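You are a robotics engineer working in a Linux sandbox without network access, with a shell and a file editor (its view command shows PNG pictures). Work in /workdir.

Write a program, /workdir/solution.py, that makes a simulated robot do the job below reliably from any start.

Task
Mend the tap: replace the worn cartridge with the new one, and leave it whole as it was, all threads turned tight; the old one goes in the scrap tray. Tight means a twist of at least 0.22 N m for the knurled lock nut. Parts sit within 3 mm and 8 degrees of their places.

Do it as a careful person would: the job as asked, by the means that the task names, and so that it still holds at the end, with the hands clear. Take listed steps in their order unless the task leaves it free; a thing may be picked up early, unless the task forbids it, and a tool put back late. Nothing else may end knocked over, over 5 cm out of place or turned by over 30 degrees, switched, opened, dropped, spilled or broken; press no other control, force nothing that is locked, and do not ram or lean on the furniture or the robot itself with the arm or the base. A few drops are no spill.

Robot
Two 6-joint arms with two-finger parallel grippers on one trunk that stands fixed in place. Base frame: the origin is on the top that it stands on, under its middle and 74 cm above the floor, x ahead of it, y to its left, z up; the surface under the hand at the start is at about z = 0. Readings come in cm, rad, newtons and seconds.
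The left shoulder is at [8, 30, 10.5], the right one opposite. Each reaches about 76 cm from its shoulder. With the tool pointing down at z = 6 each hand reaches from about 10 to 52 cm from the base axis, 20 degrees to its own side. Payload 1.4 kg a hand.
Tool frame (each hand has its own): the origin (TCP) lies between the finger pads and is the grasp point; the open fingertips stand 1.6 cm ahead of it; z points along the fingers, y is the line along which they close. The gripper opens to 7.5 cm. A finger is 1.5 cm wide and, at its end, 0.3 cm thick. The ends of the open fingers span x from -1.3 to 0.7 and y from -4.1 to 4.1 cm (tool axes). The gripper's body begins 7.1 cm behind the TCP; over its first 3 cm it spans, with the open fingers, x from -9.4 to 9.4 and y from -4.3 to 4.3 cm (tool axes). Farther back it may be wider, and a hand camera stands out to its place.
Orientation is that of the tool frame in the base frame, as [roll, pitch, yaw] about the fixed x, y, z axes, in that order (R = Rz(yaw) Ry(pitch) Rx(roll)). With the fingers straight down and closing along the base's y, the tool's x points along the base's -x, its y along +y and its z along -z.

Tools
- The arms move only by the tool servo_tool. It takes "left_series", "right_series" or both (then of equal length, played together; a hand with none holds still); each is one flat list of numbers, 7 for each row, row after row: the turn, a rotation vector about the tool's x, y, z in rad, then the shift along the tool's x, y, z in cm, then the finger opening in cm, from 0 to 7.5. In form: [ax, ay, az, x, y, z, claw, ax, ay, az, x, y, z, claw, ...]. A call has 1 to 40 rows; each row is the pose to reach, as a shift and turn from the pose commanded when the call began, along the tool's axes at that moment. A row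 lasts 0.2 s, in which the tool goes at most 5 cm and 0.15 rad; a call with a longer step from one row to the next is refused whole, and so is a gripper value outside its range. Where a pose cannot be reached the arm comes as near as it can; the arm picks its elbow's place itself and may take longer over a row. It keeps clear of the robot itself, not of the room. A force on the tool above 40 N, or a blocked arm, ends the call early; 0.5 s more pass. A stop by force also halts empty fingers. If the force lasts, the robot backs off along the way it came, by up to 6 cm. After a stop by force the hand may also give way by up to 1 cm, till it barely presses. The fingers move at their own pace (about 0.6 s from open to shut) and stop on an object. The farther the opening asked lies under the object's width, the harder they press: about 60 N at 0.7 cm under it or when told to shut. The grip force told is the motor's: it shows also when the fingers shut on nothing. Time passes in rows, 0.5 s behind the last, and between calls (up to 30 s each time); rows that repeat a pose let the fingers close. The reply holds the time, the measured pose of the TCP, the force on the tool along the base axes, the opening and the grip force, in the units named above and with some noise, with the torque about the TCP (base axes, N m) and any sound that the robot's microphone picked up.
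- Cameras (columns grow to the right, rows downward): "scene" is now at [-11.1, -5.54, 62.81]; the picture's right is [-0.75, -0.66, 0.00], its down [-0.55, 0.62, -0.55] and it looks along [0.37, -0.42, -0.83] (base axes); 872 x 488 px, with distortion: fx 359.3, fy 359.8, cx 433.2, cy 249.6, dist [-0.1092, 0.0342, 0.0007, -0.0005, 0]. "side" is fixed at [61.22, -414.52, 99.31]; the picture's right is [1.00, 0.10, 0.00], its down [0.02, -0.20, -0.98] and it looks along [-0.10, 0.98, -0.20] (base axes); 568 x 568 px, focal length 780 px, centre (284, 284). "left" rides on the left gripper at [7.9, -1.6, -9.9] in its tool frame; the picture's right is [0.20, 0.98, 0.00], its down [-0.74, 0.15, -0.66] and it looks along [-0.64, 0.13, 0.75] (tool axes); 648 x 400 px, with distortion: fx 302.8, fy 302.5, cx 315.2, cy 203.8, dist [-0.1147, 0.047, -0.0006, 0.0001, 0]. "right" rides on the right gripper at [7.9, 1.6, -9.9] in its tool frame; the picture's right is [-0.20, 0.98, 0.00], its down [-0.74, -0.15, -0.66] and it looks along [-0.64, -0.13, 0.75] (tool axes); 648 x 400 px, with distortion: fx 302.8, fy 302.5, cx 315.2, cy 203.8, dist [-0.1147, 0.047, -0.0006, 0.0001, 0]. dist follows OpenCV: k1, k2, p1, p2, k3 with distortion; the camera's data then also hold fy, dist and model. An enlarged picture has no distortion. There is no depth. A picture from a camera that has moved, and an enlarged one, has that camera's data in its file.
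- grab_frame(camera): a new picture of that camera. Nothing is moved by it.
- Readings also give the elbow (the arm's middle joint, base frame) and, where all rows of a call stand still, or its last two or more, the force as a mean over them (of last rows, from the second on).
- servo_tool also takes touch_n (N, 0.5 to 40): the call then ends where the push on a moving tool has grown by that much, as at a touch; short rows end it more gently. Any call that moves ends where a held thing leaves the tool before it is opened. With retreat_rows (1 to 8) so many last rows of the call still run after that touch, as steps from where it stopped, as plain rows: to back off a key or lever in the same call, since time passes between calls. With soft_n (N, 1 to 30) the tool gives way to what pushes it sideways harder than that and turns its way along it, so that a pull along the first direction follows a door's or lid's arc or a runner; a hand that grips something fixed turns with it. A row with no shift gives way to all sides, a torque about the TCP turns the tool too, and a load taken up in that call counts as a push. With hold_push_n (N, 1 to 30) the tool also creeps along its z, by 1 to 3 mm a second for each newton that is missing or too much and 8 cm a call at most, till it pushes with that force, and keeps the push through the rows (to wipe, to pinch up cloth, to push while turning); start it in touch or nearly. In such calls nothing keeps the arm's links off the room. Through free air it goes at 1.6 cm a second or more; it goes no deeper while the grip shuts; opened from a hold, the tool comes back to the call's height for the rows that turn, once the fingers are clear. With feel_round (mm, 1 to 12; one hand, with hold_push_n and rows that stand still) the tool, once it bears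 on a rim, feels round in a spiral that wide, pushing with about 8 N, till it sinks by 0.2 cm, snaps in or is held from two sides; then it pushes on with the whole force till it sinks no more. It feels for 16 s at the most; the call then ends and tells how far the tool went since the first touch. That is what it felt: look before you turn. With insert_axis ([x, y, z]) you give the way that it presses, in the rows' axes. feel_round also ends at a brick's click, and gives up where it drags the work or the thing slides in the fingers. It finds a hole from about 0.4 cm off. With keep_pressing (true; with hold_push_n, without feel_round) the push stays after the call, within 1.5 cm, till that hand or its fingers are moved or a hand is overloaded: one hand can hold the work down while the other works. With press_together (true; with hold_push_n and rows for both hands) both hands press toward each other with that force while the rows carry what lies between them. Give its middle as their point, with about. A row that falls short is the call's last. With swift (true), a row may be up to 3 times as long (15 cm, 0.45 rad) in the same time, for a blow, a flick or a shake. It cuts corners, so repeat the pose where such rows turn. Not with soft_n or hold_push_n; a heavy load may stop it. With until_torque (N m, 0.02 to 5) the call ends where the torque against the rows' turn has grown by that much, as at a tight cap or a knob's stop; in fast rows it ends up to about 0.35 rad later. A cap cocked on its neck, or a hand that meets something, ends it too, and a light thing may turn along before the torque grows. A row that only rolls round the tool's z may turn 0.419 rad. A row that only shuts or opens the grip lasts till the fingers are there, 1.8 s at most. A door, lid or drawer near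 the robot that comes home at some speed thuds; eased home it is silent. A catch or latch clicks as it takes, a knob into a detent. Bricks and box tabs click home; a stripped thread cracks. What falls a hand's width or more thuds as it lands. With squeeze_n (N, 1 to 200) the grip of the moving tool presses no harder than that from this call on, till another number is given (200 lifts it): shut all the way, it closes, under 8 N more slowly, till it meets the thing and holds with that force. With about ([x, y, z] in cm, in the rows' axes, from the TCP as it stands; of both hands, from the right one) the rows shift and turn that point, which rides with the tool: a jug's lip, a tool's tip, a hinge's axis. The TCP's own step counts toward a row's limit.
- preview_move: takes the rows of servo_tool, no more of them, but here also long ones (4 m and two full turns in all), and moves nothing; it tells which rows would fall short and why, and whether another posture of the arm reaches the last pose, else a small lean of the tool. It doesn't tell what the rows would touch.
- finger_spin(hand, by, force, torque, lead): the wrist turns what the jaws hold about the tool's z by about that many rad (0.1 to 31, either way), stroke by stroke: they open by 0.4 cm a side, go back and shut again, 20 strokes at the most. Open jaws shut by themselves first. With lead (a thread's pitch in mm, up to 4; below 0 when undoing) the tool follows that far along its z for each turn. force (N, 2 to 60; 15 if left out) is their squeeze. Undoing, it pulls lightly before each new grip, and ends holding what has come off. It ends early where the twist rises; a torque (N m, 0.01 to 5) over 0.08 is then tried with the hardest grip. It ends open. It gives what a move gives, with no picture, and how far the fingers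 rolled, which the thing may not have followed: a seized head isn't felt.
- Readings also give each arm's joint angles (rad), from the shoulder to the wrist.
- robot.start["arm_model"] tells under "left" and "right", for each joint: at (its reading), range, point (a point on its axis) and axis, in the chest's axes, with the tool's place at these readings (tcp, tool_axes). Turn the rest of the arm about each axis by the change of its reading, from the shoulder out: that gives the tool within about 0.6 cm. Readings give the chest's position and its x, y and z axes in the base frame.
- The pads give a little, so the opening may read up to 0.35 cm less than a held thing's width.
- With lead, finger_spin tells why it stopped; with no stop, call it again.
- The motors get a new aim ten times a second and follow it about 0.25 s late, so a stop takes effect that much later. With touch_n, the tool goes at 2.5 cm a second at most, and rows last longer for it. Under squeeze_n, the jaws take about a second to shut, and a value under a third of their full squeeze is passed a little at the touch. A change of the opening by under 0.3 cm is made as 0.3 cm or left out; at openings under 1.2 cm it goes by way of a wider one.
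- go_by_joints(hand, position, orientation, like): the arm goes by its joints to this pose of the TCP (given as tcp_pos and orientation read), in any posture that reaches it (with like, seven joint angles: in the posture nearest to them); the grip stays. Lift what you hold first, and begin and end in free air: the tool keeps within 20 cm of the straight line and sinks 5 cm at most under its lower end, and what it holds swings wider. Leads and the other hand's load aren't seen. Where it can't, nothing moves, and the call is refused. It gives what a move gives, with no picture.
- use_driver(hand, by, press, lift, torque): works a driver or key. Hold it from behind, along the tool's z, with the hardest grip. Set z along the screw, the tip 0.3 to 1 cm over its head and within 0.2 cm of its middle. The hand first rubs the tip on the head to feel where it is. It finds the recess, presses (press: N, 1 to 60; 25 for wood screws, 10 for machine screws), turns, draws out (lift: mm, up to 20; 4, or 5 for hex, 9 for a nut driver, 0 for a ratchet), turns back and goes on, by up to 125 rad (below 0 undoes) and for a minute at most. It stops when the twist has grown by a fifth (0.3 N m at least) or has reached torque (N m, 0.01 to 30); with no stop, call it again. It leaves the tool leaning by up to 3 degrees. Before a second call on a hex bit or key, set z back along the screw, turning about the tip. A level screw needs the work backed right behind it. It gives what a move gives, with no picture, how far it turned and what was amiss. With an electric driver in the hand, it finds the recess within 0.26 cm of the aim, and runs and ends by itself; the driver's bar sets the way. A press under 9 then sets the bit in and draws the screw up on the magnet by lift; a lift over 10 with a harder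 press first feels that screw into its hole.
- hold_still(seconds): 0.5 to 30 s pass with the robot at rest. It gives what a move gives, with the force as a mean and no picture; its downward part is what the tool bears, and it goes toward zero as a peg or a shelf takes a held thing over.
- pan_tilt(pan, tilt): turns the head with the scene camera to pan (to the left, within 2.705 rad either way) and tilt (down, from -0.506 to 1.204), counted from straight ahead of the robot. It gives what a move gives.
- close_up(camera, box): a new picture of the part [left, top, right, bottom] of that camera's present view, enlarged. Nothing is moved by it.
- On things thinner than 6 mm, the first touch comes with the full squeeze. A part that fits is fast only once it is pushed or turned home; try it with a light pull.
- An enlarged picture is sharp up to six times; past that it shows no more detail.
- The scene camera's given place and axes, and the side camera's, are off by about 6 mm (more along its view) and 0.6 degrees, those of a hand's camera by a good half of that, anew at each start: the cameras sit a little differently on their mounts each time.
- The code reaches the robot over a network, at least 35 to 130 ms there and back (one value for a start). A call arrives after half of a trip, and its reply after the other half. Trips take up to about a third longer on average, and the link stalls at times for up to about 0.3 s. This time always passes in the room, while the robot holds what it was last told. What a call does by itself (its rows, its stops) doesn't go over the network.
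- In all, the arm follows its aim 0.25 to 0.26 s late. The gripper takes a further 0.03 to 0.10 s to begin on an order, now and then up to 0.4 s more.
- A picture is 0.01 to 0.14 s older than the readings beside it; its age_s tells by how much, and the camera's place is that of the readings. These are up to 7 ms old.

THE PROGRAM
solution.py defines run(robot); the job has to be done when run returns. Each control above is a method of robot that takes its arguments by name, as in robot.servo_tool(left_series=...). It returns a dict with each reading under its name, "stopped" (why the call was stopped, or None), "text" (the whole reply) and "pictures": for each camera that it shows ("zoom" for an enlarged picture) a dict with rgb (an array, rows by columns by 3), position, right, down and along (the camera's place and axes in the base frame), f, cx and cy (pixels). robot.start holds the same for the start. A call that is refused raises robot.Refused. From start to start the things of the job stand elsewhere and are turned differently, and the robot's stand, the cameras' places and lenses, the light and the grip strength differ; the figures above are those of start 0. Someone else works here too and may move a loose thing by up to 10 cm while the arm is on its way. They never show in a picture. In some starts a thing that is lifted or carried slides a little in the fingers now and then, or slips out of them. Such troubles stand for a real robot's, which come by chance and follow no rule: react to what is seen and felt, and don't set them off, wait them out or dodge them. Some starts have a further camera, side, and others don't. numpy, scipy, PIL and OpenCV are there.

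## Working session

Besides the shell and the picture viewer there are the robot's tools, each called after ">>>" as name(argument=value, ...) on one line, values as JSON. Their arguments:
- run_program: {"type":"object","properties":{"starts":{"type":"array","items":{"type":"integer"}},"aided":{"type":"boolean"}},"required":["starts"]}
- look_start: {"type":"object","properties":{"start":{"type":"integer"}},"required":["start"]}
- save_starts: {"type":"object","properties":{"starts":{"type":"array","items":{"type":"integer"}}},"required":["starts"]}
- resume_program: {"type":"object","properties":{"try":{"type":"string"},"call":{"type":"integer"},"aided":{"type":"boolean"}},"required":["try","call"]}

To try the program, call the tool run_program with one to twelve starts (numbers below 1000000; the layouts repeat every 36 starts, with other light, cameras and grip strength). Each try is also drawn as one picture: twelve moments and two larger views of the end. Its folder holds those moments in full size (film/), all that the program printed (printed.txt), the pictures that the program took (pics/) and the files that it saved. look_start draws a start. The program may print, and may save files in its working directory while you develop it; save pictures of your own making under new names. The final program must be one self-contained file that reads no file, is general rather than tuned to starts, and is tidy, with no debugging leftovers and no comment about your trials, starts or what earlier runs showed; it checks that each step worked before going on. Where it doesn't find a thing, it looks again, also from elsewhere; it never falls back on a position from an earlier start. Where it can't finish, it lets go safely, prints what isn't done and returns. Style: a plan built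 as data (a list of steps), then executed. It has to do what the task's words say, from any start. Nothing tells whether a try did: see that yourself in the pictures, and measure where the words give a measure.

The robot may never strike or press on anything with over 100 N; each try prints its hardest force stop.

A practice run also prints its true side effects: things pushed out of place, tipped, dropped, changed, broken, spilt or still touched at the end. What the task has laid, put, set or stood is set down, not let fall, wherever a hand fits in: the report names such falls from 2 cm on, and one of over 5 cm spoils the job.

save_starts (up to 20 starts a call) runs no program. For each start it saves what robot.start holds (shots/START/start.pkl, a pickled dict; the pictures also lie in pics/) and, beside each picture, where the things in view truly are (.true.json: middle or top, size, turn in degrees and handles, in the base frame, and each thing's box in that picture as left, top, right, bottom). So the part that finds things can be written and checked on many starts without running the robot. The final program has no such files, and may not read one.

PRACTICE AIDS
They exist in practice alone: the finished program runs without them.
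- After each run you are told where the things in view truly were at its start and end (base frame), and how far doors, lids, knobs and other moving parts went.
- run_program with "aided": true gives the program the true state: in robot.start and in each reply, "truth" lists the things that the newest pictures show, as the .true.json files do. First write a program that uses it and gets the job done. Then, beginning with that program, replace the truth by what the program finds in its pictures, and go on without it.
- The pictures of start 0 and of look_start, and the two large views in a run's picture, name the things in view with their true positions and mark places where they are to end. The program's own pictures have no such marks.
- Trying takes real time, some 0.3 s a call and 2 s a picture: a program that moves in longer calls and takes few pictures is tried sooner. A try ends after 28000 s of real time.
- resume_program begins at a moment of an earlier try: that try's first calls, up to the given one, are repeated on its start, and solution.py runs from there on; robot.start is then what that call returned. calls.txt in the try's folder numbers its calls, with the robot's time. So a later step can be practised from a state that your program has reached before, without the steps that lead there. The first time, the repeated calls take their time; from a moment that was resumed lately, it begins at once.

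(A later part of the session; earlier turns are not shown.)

```bash
cd /workdir; grep -h "^==" runs/015_start0/log.txt | tail -2;  grep -h "^==" runs/015_start1/log.txt | tail -1; grep -h MOVED runs/015_start*/log.txt; sed -n '/^== 11 /,$p' runs/015_start0/log.txt | cut -c1-190
```

```text
== 15 press on the lever 0 call 286 real 822
== 16 take the hand away 0 call 311 real 875
== 13 put on the red ring 2 call 351 real 919
== 11 put in the new cartridge 0 call 142 real 455
143 t254 n10 [ 9.9  -7.97 10.39] yaw-0.58 tilt [0.4 0.7] F [-2.3 -1.2 -0.5] Tz 0.04 w 4.37 0.0   
   fit#145 new cartridge sup 0.86 tap [ 9.79 -8.37 -0.16] yaw -42.0 tilt 0.7 | tool [-0.14 -0.54 10.55] [0.5 1.4] moved 0.29 cpu 0.6
146 t256 n1 [ 9.84 -8.08 10.39] yaw-0.58 tilt [0.4 0.7] F [4.3 0.7 0.7] Tz -0.01 w 4.37 0.1   
147 t259 n13 [ 9.7  -8.27  5.55] yaw-0.59 tilt [0.  0.6] F [0.4 0.7 3.2] Tz 0.01 w 4.37 0.0 {'touch_n': 10}  
   fit#149 new cartridge sup 0.87 tap [ 9.78 -8.34 -0.24] yaw -42.1 tilt 0.7 | tool [-0.14 -0.07  5.79] [0.7 1.1] moved 0.08 cpu 0.6
150 t261 n2 [ 9.64 -8.34  5.01] yaw-0.59 tilt [-0.2  0.4] F [0.  0.8 2.2] Tz 0.01 w 4.37 0.1   
151 t262 n2 [ 9.87 -8.36  5.04] yaw-0.60 tilt [ 0.4 -0.3] F [-3.8 -2.8 -1.6] Tz 0.04 w 4.37 0.1   
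152 t263 n2 [10.1  -8.32  5.1 ] yaw-0.60 tilt [ 0.3 -0.1] F [-5.7 -1.5 -1.3] Tz -0.02 w 4.37 0.0   
153 t265 n2 [ 9.94 -8.3   5.02] yaw-0.60 tilt [ 0.1 -0.2] F [0.2 1.3 0.2] Tz 0.01 w 2.26 35.4 {'squeeze_n': 40}  
154 t266 n5 [10.03 -8.19  6.35] yaw-0.60 tilt [ 0.2 -0.3] F [ 1.1 -0.1 -4. ] Tz 0.0 w 2.26 35.3   
   fit#156 new cartridge sup 0.90 tap [ 9.9  -8.14  1.13] yaw -41.9 tilt 0.7 | tool [ 0.16 -0.02  5.22] [0.1 0.3] moved 0.06 cpu 0.6
157 t270 n11 [ 0.22  0.2  12.8 ] yaw0.12 tilt [-0.4 -0.4] F [0.5 1.9 0.7] Tz -0.08 w 2.26 36.0   
   see#158 True [ 0.07  0.09 -0.04] [-0.08  0.05  0.01]
   fit#159 new cartridge sup 0.91 tap [-0.07  0.18  7.59] yaw -0.6 tilt 0.8 | tool [ 0.17 -0.03  5.22] [0.1 0.4] moved 0.03 cpu 0.6
160 t272 n2 [ 0.25 -0.1  12.6 ] yaw0.13 tilt [-0.1  0.3] F [4.5 4.2 1.4] Tz -0.02 w 2.26 35.5   
161 t273 n2 [ 0.28 -0.04 12.69] yaw0.13 tilt [0.1 0.6] F [2.5 3.8 0. ] Tz -0.02 w 2.26 35.1   
162 t274 n2 [ 0.16  0.03 12.57] yaw0.14 tilt [0.1 0.6] F [3.3 2.7 1. ] Tz 0.04 w 2.26 34.9   
163 t281 n30 [0.04 0.08 8.76] yaw0.14 tilt [-0.1  0.7] F [2.4 2.  9.3] Tz 0.03 w 2.26 35.4 {'touch_n': 14}  
164 t283 n2 [0.09 0.05 8.85] yaw0.14 tilt [0.  0.7] F [ 0.4 -0.3  1.1] Tz 0.02 w 4.37 0.0   
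165 t285 n8 [ 0.02  0.18 13.23] yaw0.14 tilt [-0.1  0.5] F [-0.9 -3.3 -2.1] Tz 0.03 w 4.37 0.1   
166 t287 n2 [ 0.12  0.24 13.23] yaw0.10 tilt [-0.1  0.5] F [2.1 1.9 2.4] Tz 0.04 w 7.46 0.0   
   see#167 True [-0.04  0.01  0.07] [-0.03  0.03 -0.03]
   fit#168 new cartridge sup 0.89 tap [-0.   -0.05  3.61] yaw 0.0 tilt 0.4 | tool [ 0.1  -0.39  9.59] [0.5 0.5] moved 0.05 cpu 0.6
   TRUTH new cartridge [23.5, -10.0, 7.4] 90.0 0 [3.6, 11.2]
   TRUTH worn cartridge [28.5, -34.5, 4.2] -94.0 0 [0.4, 8.0]
== 12 screw the lock nut tight 0 call 168 real 517
169 t291 n14 [ 17.31 -15.69   7.35] yaw-0.08 tilt [-0.2 -0.4] F [-0.2 -0.5  1.7] Tz -0.05 w 6.86 0.0   
   fit#171 lock nut sup 0.87 tap [ 17.1  -15.46  -0.3 ] yaw -129.7 tilt 0.6 | tool [0.2  0.27 7.65] [0.2 0.2] moved 0.32 cpu 0.1
172 t293 n1 [ 17.12 -15.51   6.96] yaw-0.08 tilt [-0.4 -0.3] F [4.5 0.1 1.1] Tz -0.04 w 6.86 0.1   
173 t296 n14 [ 17.   -15.46   1.43] yaw-0.08 tilt [-0.1 -0.3] F [-0.3 -0.2  2.3] Tz -0.04 w 6.86 0.1 {'touch_n': 10}  
   fit#175 lock nut sup 0.76 tap [ 17.03 -15.27  -0.25] yaw -130.5 tilt 0.8 | tool [-0.02  0.19  1.68] [0.2 0.5] moved 0.20 cpu 0.1
176 t298 n2 [ 17.1  -15.44   1.45] yaw-0.08 tilt [ 0.  -0.3] F [-6.7 -0.3  0. ] Tz 0.0 w 6.86 0.1   
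177 t299 n2 [ 17.12 -15.22   1.54] yaw-0.07 tilt [0.1 0.3] F [-2.1  0.  -1.6] Tz -0.04 w 6.86 0.0   
178 t300 n2 [ 17.14 -15.21   1.59] yaw-0.07 tilt [0.1 0.3] F [-3.8 -1.8 -1.2] Tz 0.01 w 6.86 0.1   
179 t302 n2 [ 17.08 -15.25   1.65] yaw-0.07 tilt [-0.   0.1] F [0.5 0.5 0.5] Tz 0.01 w 4.84 36.2 {'squeeze_n': 40}  
180 t304 n6 [ 17.1  -15.25   2.97] yaw-0.07 tilt [-0.   0.1] F [-0.3  0.8 -5.1] Tz 0.0 w 4.84 35.3   
   fit#182 lock nut sup 0.78 tap [ 17.29 -15.28   1.1 ] yaw -140.2 tilt 1.8 | tool [-0.19 -0.02  1.87] [1.7 0.7] moved 0.25 cpu 0.1
183 t308 n16 [-0.2  -0.14 13.87] yaw0.10 tilt [-1.6  0.3] F [3.1 3.3 0.8] Tz 0.01 w 4.84 35.7   
   see#184 True [-0.08 -0.19 -0.23] [ 0.11 -0.04 -0.01]
   fit#185 lock nut sup 0.83 tap [ 0.06 -0.17 11.99] yaw -130.7 tilt 0.5 | tool [-0.19 -0.02  1.87] [1.4 0.9] moved 0.02 cpu 0.1
186 t310 n2 [-0.14 -0.06 13.68] yaw0.09 tilt [-1.6  0.6] F [4.5 4.  1.1] Tz 0.03 w 4.84 36.0   
187 t312 n11 [-0.11 -0.07 10.41] yaw0.09 tilt [-1.4  0.8] F [ 1.4 -0.2  1.2] Tz 0.01 w 4.84 35.2 {'touch_n': 12}  
   see#188 True [-0.02  0.09  0.18] [-0.04 -0.06  0.02]
   fit#189 lock nut sup 0.79 tap [-0.02 -0.11  8.58] yaw -131.7 tilt 0.1 | tool [-0.17 -0.02  1.85] [1.5 1. ] moved 0.03 cpu 0.1
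190 t314 n2 [-0.15 -0.04 10.2 ] yaw0.09 tilt [-1.6  0.8] F [ 0.3 -0.9  1. ] Tz 0.03 w 4.84 35.3   
191 t319 n18 [-0.19 -0.06  8.17] yaw0.08 tilt [-1.8  1. ] F [-0.1  0.4  2.4] Tz 0.06 w 4.84 35.3 {'touch_n': 14} stopped in row 18 (right hand): the force on the tool changed by as mu 
192 t320 n2 [-0.23 -0.03  8.15] yaw0.08 tilt [-1.8  1. ] F [0.4 0.6 0.7] Tz -0.03 w 6.94 0.0   
193 t323 n13 [-0.14  0.01  8.12] yaw2.87 tilt [-0.4 -0.2] F [1.4 3.8 0.9] Tz -0.08 w 6.94 0.0 {'swift': True}  
194 t326 n2 [-0.07  0.09  8.17] yaw2.89 tilt [-0.4 -0.1] F [ 0.2 -0.3  0. ] Tz 0.03 w 4.78 14.0 {'squeeze_n': 15}  
195 t330 n20 [ 0.13 -0.04  7.98] yaw0.24 tilt [-0.1  0. ] F [ 3.4  2.  -0.6] Tz 0.05 w 4.76 12.9 {'until_torque': 0.25}  
196 t333 n11 [ 0.02 -0.15  7.93] yaw-1.22 tilt [ 0.2 -0.5] F [2.9 1.7 0.2] Tz 0.09 w 4.73 12.4 {'until_torque': 0.25}  
197 t334 n2 [ 0.03 -0.11  7.98] yaw-1.25 tilt [ 0.1 -0.5] F [3.5 2.8 0.5] Tz 0.05 w 6.94 0.0   
198 t337 n12 [0.04 0.19 8.11] yaw1.48 tilt [0.1 0.3] F [3.  4.6 1.1] Tz -0.01 w 6.94 0.1 {'swift': True}  
199 t339 n6 [0.07 0.12 8.18] yaw2.83 tilt [0.1 0.2] F [2.1 4.1 0.4] Tz -0.02 w 6.94 0.1 {'swift': True}  
200 t342 n2 [0.02 0.12 8.1 ] yaw2.86 tilt [0.1 0.3] F [-2.1 -2.1 -0.9] Tz -0.02 w 4.84 11.1 {'squeeze_n': 15}  
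201 t347 n20 [-0.01  0.01  7.95] yaw0.21 tilt [-0.8  0.1] F [2.4 0.8 0. ] Tz 0.08 w 4.84 10.3 {'until_torque': 0.25}  
202 t350 n11 [-0.04  0.08  7.84] yaw-1.26 tilt [-0.4  0. ] F [1.6 1.2 0.6] Tz 0.09 w 4.81 10.1 {'until_torque': 0.25}  
203 t351 n2 [-0.09  0.1   7.81] yaw-1.28 tilt [-0.3  0.2] F [3.7 2.  2. ] Tz 0.05 w 6.92 0.1   
204 t354 n12 [-0.1   0.31  8.04] yaw1.47 tilt [0.1 0.6] F [ 2.5  2.1 -1. ] Tz 0.01 w 6.92 0.1 {'swift': True}  
205 t356 n6 [-0.06 -0.03  7.98] yaw2.84 tilt [-0.1  0.4] F [1.8 3.2 0.8] Tz -0.03 w 6.92 0.1 {'swift': True}  
206 t358 n2 [-0.1   0.21  8.06] yaw2.87 tilt [0.1 0.5] F [2.8 1.2 0.4] Tz 0.0 w 4.84 16.7 {'squeeze_n': 15}  
207 t363 n20 [ 0.09 -0.02  7.88] yaw0.22 tilt [-0.2  0.6] F [ 2.6  1.9 -0.1] Tz 0.11 w 4.84 16.5 {'until_torque': 0.25}  
208 t366 n11 [ 0.01 -0.12  7.85] yaw-1.24 tilt [ 0.6 -0.1] F [ 1.5  1.4 -0.2] Tz 0.1 w 4.84 17.3 {'until_torque': 0.25}  
209 t367 n2 [ 0.04 -0.02  7.88] yaw-1.27 tilt [ 0.5 -0. ] F [4.  2.  1.3] Tz 0.04 w 6.94 0.0   
210 t370 n12 [-0.16  0.38  7.94] yaw1.47 tilt [-0.   0.3] F [2.9 2.2 0.2] Tz -0.02 w 6.94 0.0 {'swift': True}  
211 t372 n6 [ 0.14 -0.03  8.  ] yaw2.83 tilt [-0.1  0.2] F [1.2 3.7 1.3] Tz -0.05 w 6.94 0.1 {'swift': True}  
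212 t374 n2 [0.08 0.14 7.97] yaw2.86 tilt [-0.   0.2] F [0.4 1.1 1.3] Tz 0.02 w 4.86 16.7 {'squeeze_n': 15}  
213 t379 n20 [-0.16 -0.02  7.74] yaw0.21 tilt [-0.8  0. ] F [2.4 1.6 1. ] Tz 0.06 w 4.86 17.1 {'until_torque': 0.25}  
214 t382 n11 [-0.1   0.14  7.67] yaw-1.25 tilt [-0.3  0.2] F [1.3 0.9 0.9] Tz 0.07 w 4.86 17.4 {'until_torque': 0.25}  
215 t383 n2 [-0.04  0.05  7.59] yaw-1.28 tilt [-0.5  0.1] F [4.1 1.9 1.6] Tz 0.05 w 6.86 0.0   
216 t386 n12 [-0.04  0.33  7.98] yaw1.46 tilt [-0.   0.6] F [3.2 3.5 0.8] Tz -0.05 w 6.86 0.0 {'swift': True}  
217 t388 n6 [0.05 0.19 7.84] yaw2.84 tilt [-0.3  0.1] F [1.3 4.9 1.3] Tz -0.03 w 6.86 0.0 {'swift': True}  
218 t391 n2 [-0.01  0.05  7.84] yaw2.86 tilt [-0.4 -0. ] F [1.6 5.  0.2] Tz -0.06 w 4.86 16.5 {'squeeze_n': 15}  
219 t396 n20 [0.23 0.03 7.69] yaw0.21 tilt [0.3 0.3] F [ 4.9  2.8 -0.1] Tz 0.1 w 4.76 10.6 {'until_torque': 0.25}  
220 t397 n11 [0.39 0.06 7.64] yaw-0.02 tilt [0.9 0.5] F [-2.2 -1.4  0.4] Tz -0.12 w 4.78 16.5 {'until_torque': 0.25} stopped in row 3 (right hand): the torque grew by the amount asked; th 
221 t398 n2 [ 0.4  -0.03  7.59] yaw0.02 tilt [0.8 0.6] F [-2.6 -3.2 -1.3] Tz -0.05 w 6.86 0.2   
222 t399 n1 [ 0.1  -0.03  7.74] yaw0.11 tilt [0.3 0.1] F [-3.5 -3.7 -1.4] Tz -0.06 w 6.86 0.1 {'swift': True}  
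   see#223 True [-0.11  0.13  0.03] [ 0.11 -0.09 -0.01]
224 t400 n2 [-0.03 -0.09  7.77] yaw0.11 tilt [-0.2 -0.3] F [2.1 1.5 1.2] Tz 0.03 w 6.86 0.0   
225 t401 n2 [-0.13 -0.14  7.8 ] yaw0.09 tilt [-0.1 -0.2] F [3.9 3.6 1. ] Tz 0.03 w 6.86 0.0   
226 t402 n2 [-0.08 -0.12  7.79] yaw0.08 tilt [-0.1 -0.2] F [-2.2 -0.6 -0.1] Tz 0.06 w 6.86 0.0   
227 t404 n2 [-0.09 -0.13  7.8 ] yaw0.08 tilt [-0.2 -0.1] F [1.6 0.7 0.4] Tz 0.05 w 4.71 59.7 {'squeeze_n': 60}  
228 t406 n40 [-0.11 -0.14  7.76] yaw0.07 tilt [-0.1  0.2] F [ 0.5  1.8 -0.1] Tz 0.08 w 4.71 59.9 {'until_torque': 0.45} stopped in row 6 (right hand): the torque grew by the amount asked; th
229 t408 n10 [-0.07 -0.15  8.09] yaw0.06 tilt [-0.5 -0.6] F [3.7 5.2 5.7] Tz 0.02 w 4.71 59.6  stopped in row 4 (right hand): the force on the tool passed its limit  {'stops so far': '1, the
230 t409 n5 [ 0.1   0.08 13.25] yaw0.09 tilt [0.1 0.1] F [-0.1 -0.6 -2.8] Tz -0.06 w 7.49 0.1   {'stops so far': '1, the hardest at 41 N'}
   see#231 True [ 0.03 -0.06 -0.36] [-0.09  0.06 -0.08]
   fit#232 lock nut sup 0.89 tap [-0.02 -0.01  5.95] yaw 0.3 tilt 0.5 | tool [ 0.06 -0.15  7.23] [0.1 0.4] moved 0.04 cpu 0.1
   TRUTH knurled lock nut [23.5, -10.0, 6.7] -102.0 0 [5.9, 7.4]
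== 13 put on the red ring 0 call 232 real 701
233 t413 n10 [9.77 4.95 7.43] yaw-0.65 tilt [-0.  -0.2] F [ 1.5 -0.3  1.8] Tz 0.05 w 5.38 0.1   {'stops so far': '1, the hardest at 41 N'}
   fit#235 red ring sup 0.92 tap [10.03  5.04 -0.01] yaw 101.8 tilt 0.0 | tool [-0.14  0.25  7.44] [-0.1 -0.1] moved 0.09 cpu 0.1
236 t414 n1 [9.81 4.88 7.31] yaw-0.65 tilt [-0.  -0.2] F [-0.6 -1.1  0.6] Tz -0.01 w 5.38 0.1   {'stops so far': '1, the hardest at 41 N'}
237 t418 n14 [10.05  5.05  1.9 ] yaw-0.65 tilt [0.3 0. ] F [-0.4  0.2  2.8] Tz 0.04 w 5.38 0.1 {'touch_n': 10}  {'stops so far': '1, the hardest at 41 N'}
   fit#239 red ring sup 0.85 tap [10.02  4.97 -0.08] yaw 105.8 tilt 0.3 | tool [-0.01 -0.09  1.98] [0.1 0.1] moved 0.10 cpu 0.1
240 t419 n2 [10.    4.93  1.62] yaw-0.66 tilt [-0.2 -0.3] F [-0.7 -0.3  2.7] Tz 0.01 w 5.38 0.0   {'stops so far': '1, the hardest at 41 N'}
241 t421 n2 [10.01  5.    1.54] yaw-0.66 tilt [-0.1  0.1] F [5.4 2.3 4.6] Tz 0.05 w 3.28 23.1 {'squeeze_n': 25}  {'stops so far': '1, the hardest at 41 N'}
242 t423 n5 [10.06  5.09  2.59] yaw-0.67 tilt [-0.2  0. ] F [-1.5 -1.2 -2.1] Tz 0.03 w 3.28 22.9   {'stops so far': '1, the hardest at 41 N'}
   fit#244 red ring sup 0.95 tap [10.08  5.06  0.91] yaw 106.1 tilt 0.6 | tool [-0.04 -0.    1.68] [0.8 0.1] moved 0.06 cpu 0.1
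245 t426 n12 [-0.06  0.04 13.36] yaw0.07 tilt [-1.  -0.5] F [3.5 3.3 1.7] Tz -0.03 w 3.28 23.0   {'stops so far': '1, the hardest at 41 N'}
   see#246 True [ 0.11 -0.05  0.1 ] [0.01 0.01 0.07]
   fit#247 red ring sup 0.97 tap [-0.03  0.04 11.74] yaw 147.7 tilt 0.6 | tool [-0.04 -0.    1.68] [0.7 0.1] moved 0.01 cpu 0.1
248 t429 n8 [-0.09 -0.02 11.31] yaw0.07 tilt [-0.9 -0.3] F [2.3 2.6 1.5] Tz -0.03 w 3.28 22.9 {'touch_n': 12}  {'stops so far': '1, the hardest at 41 N'}
   see#249 True [-0.06  0.03  0.03] [-0.02  0.04 -0.01]
   fit#250 red ring sup 0.90 tap [-0.08  0.01  9.59] yaw 147.1 tilt 0.5 | tool [-0.05 -0.01  1.71] [1.2 0.2] moved 0.03 cpu 0.1
251 t431 n2 [ 0.03 -0.03 11.21] yaw0.09 tilt [-1.2  0.1] F [-2.9 -2.1 -0.9] Tz -0.04 w 3.28 23.1   {'stops so far': '1, the hardest at 41 N'}
252 t432 n2 [ 0.    0.02 11.23] yaw0.09 tilt [-1.1  0.2] F [ 0.   0.3 -0.3] Tz 0.02 w 3.28 23.0   {'stops so far': '1, the hardest at 41 N'}
253 t436 n19 [-0.08 -0.02  9.  ] yaw0.09 tilt [-1.   0.2] F [ 4.1  1.9 11.3] Tz 0.03 w 3.28 22.8 {'touch_n': 14}  {'stops so far': '1, the hardest at 41 N'}
254 t438 n2 [-0.02  0.26  9.13] yaw0.09 tilt [-1.   1.1] F [0.3 1.1 1.2] Tz 0.02 w 5.36 0.0   {'stops so far': '1, the hardest at 41 N'}
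255 t440 n8 [ 0.15  0.4  13.13] yaw0.09 tilt [-0.3  0.7] F [ 0.6  1.  -1.9] Tz 0.05 w 5.38 0.0   {'stops so far': '1, the hardest at 41 N'}
256 t442 n2 [ 0.14  0.32 13.17] yaw0.09 tilt [-0.4  0.6] F [-1.  -1.1 -2.1] Tz 0.04 w 7.46 0.0   {'stops so far': '1, the hardest at 41 N'}
   see#257 True [0.17 0.01 0.18] [-0.05  0.02  0.01]
   fit#258 red ring sup 0.84 tap [-0.05 -0.03  7.46] yaw -0.1 tilt 0.1 | tool [ 0.14 -0.44  5.71] [0.4 0.8] moved 0.06 cpu 0.1
   TRUTH red heat limit ring [23.5, -10.0, 7.9] 58.0 0 [7.4, 8.3]
== 14 press on the dome 0 call 258 real 758
259 t446 n13 [-11.09  17.47   7.72] yaw0.10 tilt [-0.6  0.4] F [-0.1 -0.4  2.3] Tz 0.02 w 7.46 0.2   {'stops so far': '1, the hardest at 41 N'}
   fit#261 dome sup 0.87 tap [-10.9   17.61   0.62] yaw 105.1 tilt 1.0 | tool [-0.27  0.06  7.09] [ 0.5 -0.5] moved 0.09 cpu 0.1
262 t447 n1 [-11.04  17.64   7.7 ] yaw0.10 tilt [-0.5  0.5] F [-1.4 -6.7 -1.8] Tz 0.02 w 7.46 0.1   {'stops so far': '1, the hardest at 41 N'}
263 t450 n13 [-10.92  17.8    2.59] yaw0.10 tilt [-0.6  0.4] F [-0.3 -0.7  1.8] Tz 0.01 w 7.46 0.0 {'touch_n': 10}  {'stops so far': '1, the hardest at 41 N'}
   fit#265 dome sup 0.89 tap [-10.81  17.61   0.57] yaw 105.0 tilt 1.0 | tool [-0.1  -0.21  2.02] [ 0.5 -0.5] moved 0.10 cpu 0.1
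266 t452 n2 [-10.82  17.49   2.37] yaw0.10 tilt [-0.1 -0.2] F [0.4 2.  0.8] Tz 0.03 w 7.46 0.0   {'stops so far': '1, the hardest at 41 N'}
267 t453 n2 [-10.77  17.87   2.58] yaw0.10 tilt [0.1 0.4] F [-2.  -6.  -0.5] Tz 0.07 w 7.46 0.1   {'stops so far': '1, the hardest at 41 N'}
268 t454 n2 [-10.85  17.53   2.32] yaw0.09 tilt [ 0.1 -0.3] F [1.2 5.5 0.2] Tz 0.05 w 7.46 0.0   {'stops so far': '1, the hardest at 41 N'}
269 t456 n2 [-10.78  17.54   2.32] yaw0.08 tilt [ 0.1 -0.3] F [ 0.3 -0.2 -0.5] Tz -0.01 w 5.36 35.7 {'squeeze_n': 40}  {'stops so far': '1, the hardest at 41 N'}
270 t458 n5 [-10.75  17.42   3.5 ] yaw0.08 tilt [ 0.2 -0.6] F [ 0.4  0.7 -3.1] Tz -0.01 w 5.36 35.2   {'stops so far': '1, the hardest at 41 N'}
   fit#272 dome sup 0.81 tap [-10.88  17.41   1.81] yaw 110.0 tilt 0.4 | tool [0.14 0.02 1.69] [-0.1 -1. ] moved 0.12 cpu 0.1
273 t462 n14 [-0.17 -0.24 13.86] yaw0.06 tilt [ 0.2 -1.2] F [3.5 3.7 2.5] Tz -0.06 w 5.36 35.5   {'stops so far': '1, the hardest at 41 N'}
   see#274 True [-0.02  0.18 -0.1 ] [-0.04  0.02 -0.  ]
   fit#275 dome sup 0.88 tap [-0.36 -0.24 12.18] yaw 107.2 tilt 0.2 | tool [0.14 0.03 1.68] [-0.1 -1.1] moved 0.03 cpu 0.1
276 t463 n2 [ 0.04 -0.06 13.58] yaw0.09 tilt [ 0.3 -0.9] F [ 0.2 -0.5  2.4] Tz -0.03 w 5.36 35.7   {'stops so far': '1, the hardest at 41 N'}
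277 t466 n12 [-0.03  0.04  9.36] yaw0.09 tilt [ 0.1 -1.1] F [-1.  -1.6  1. ] Tz -0.02 w 5.36 35.5 {'touch_n': 12}  {'stops so far': '1, the hardest at 41 N'}
   see#278 True [ 0.07 -0.19 -0.1 ] [ 0.14 -0.05  0.05]
   fit#279 dome sup 0.82 tap [-0.01 -0.03  7.72] yaw 111.1 tilt 0.2 | tool [0.13 0.03 1.69] [ 0.  -1.2] moved 0.03 cpu 0.1
280 t471 n17 [0.06 0.06 7.7 ] yaw0.09 tilt [ 0.6 -0.7] F [-0.7 -0.1  3. ] Tz -0.04 w 5.36 35.7 {'touch_n': 14} stopped in row 17 (right hand): the force on the tool changed by as mu {'stops 
281 t474 n15 [0.1  0.08 7.58] yaw0.09 tilt [ 0.3 -0.8] F [-1.9 -3.6  2.2] Tz -0.02 w 5.36 35.5 {'touch_n': 18} stopped in row 13 (right hand): the force on the tool changed by as mu {'heard'
282 t476 n2 [0.09 0.09 7.58] yaw0.09 tilt [ 0.2 -0.7] F [ 0.  -0.5 -0.1] Tz -0.03 w 7.46 0.1   {'stops so far': '1, the hardest at 41 N'}
283 t478 n10 [ 0.16 -0.01 13.12] yaw0.08 tilt [ 0.1 -0.8] F [-0.3 -1.1 -3.4] Tz 0.01 w 7.46 0.0   {'stops so far': '1, the hardest at 41 N'}
284 t479 n2 [ 0.18 -0.03 13.17] yaw0.08 tilt [ 0.1 -0.8] F [ 0.2 -1.3 -2.5] Tz -0.02 w 7.46 0.1   {'stops so far': '1, the hardest at 41 N'}
   see#285 True [-0.07 -0.05  0.02] [-0.05  0.04 -0.03]
   fit#286 dome sup 0.82 tap [-0.   -0.    5.92] yaw 1.4 tilt 0.2 | tool [0.15 0.11 7.22] [ 0.2 -1. ] moved 0.12 cpu 0.1
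   TRUTH chrome dome cover [23.5, -10.0, 7.5] 19.0 0 [5.8, 9.1]
== 15 press on the lever 0 call 286 real 822
287 t483 n13 [-10.96   6.34   7.44] yaw1.33 tilt [ 0.3 -0.6] F [ 1.1 -0.1  1.8] Tz -0.06 w 6.16 0.1   {'stops so far': '1, the hardest at 41 N'}
   fit#289 lever sup 0.86 tap [-11.29   6.56   0.26] yaw 72.1 tilt 0.7 | tool [-0.21  0.43  7.17] [ 1.2 -0.7] moved 0.16 cpu 0.1
290 t484 n1 [-11.07   6.45   7.35] yaw1.33 tilt [ 0.3 -0.6] F [-0.1 -2.2  0.4] Tz -0.01 w 6.16 0.0   {'stops so far': '1, the hardest at 41 N'}
291 t487 n12 [-11.16   6.36   2.5 ] yaw1.33 tilt [ 0.3 -0.6] F [-0.9 -0.1  2.5] Tz -0.04 w 6.16 0.0 {'touch_n': 10}  {'stops so far': '1, the hardest at 41 N'}
   fit#293 lever sup 0.82 tap [-11.25   6.55   0.25] yaw 70.8 tilt 0.6 | tool [-0.18  0.15  2.25] [-0.  -0.5] moved 0.05 cpu 0.1
294 t489 n2 [-11.26   6.47   2.26] yaw1.34 tilt [ 0.2 -0.2] F [-0.1 -0.5 -0.5] Tz -0.04 w 6.16 0.1   {'stops so far': '1, the hardest at 41 N'}
295 t490 n2 [-11.23   6.58   2.37] yaw1.34 tilt [ 0.2 -0. ] F [-0.7 -3.4 -1.6] Tz -0.05 w 6.16 0.0   {'stops so far': '1, the hardest at 41 N'}
296 t492 n2 [-11.2    6.72   2.44] yaw1.34 tilt [-0.3  0.3] F [-1.1 -1.5  0.7] Tz -0.03 w 4.11 36.3 {'squeeze_n': 40}  {'stops so far': '1, the hardest at 41 N'}
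297 t494 n6 [-11.21   6.99   3.86] yaw1.34 tilt [-0.2  0.9] F [ 1.2  3.8 -1.7] Tz 0.01 w 4.11 36.0   {'stops so far': '1, the hardest at 41 N'}
   fit#299 lever sup 0.79 tap [-11.23   6.88   1.66] yaw 70.9 tilt 0.2 | tool [ 0.14 -0.03  2.19] [-1.   0.3] moved 0.05 cpu 0.1
300 t498 n15 [ 0.16  0.16 13.77] yaw0.13 tilt [0.2 0.5] F [2.9 2.1 1.5] Tz 0.04 w 4.11 36.7   {'stops so far': '1, the hardest at 41 N'}
   see#301 True [-0.1   0.11  0.14] [-0.1   0.   -0.02]
   fit#302 lever sup 0.83 tap [-0.03  0.16 11.67] yaw 1.5 tilt 2.0 | tool [ 0.09 -0.01  2.09] [1.8 0.2] moved 0.11 cpu 0.1
303 t499 n2 [ 0.51  0.01 13.67] yaw0.10 tilt [-0.8  0.2] F [-3.3 -2.7 -4.1] Tz 0.04 w 4.11 36.4   {'stops so far': '1, the hardest at 41 N'}
304 t500 n2 [ 0.2   0.03 13.59] yaw0.10 tilt [-1.8 -0.1] F [-0.2 -2.  -0.7] Tz 0.02 w 4.11 36.3   {'stops so far': '1, the hardest at 41 N'}
305 t505 n18 [ 0.05 -0.04 11.42] yaw0.09 tilt [-2.1 -0.1] F [3.5 3.2 8.4] Tz 0.01 w 4.11 36.2 {'touch_n': 14}  {'stops so far': '1, the hardest at 41 N'}
306 t508 n12 [-0.16 -0.02 11.08] yaw0.09 tilt [-2.1  0.6] F [ 4.4  2.6 22.4] Tz 0.03 w 4.11 36.4 {'touch_n': 18}  {'heard': 'snap', 'stops so far': '1, the hardest at 41 N'}
307 t510 n2 [-0.03 -0.14 11.31] yaw0.09 tilt [-1.7  0.4] F [ 0.7 -0.4  0.6] Tz 0.03 w 6.21 0.1   {'stops so far': '1, the hardest at 41 N'}
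308 t513 n8 [-0.12  0.22 14.64] yaw0.10 tilt [-1.1 -0.2] F [-0.4  0.  -2.4] Tz 0.04 w 6.21 0.1   {'stops so far': '1, the hardest at 41 N'}
309 t514 n2 [-0.2   0.13 14.67] yaw0.10 tilt [-0.9 -0.2] F [ 2.4 -0.5 -1. ] Tz 0.0 w 7.49 0.0   {'stops so far': '1, the hardest at 41 N'}
   see#310 True [ 0.09  0.01 -0.21] [ 0.06 -0.03 -0.01]
   fit#311 lever sup 0.85 tap [ 0.03 -0.    9.26] yaw -0.3 tilt 0.2 | tool [-0.24 -0.12  5.4 ] [ 1.1 -0.2] moved 0.05 cpu 0.1
   TRUTH tap lever [19.9, -10.0, 11.3] -91.0 0 [9.3, 13.2]
== 16 take the hand away 0 call 311 real 875
312 t518 n14 [ 16.54 -20.45  12.34] yaw-0.01 tilt [ 0.1 -0.3] F [-6.9  0.3 -3. ] Tz -0.03 w 7.49 0.0   {'stops so far': '1, the hardest at 41 N'}
```

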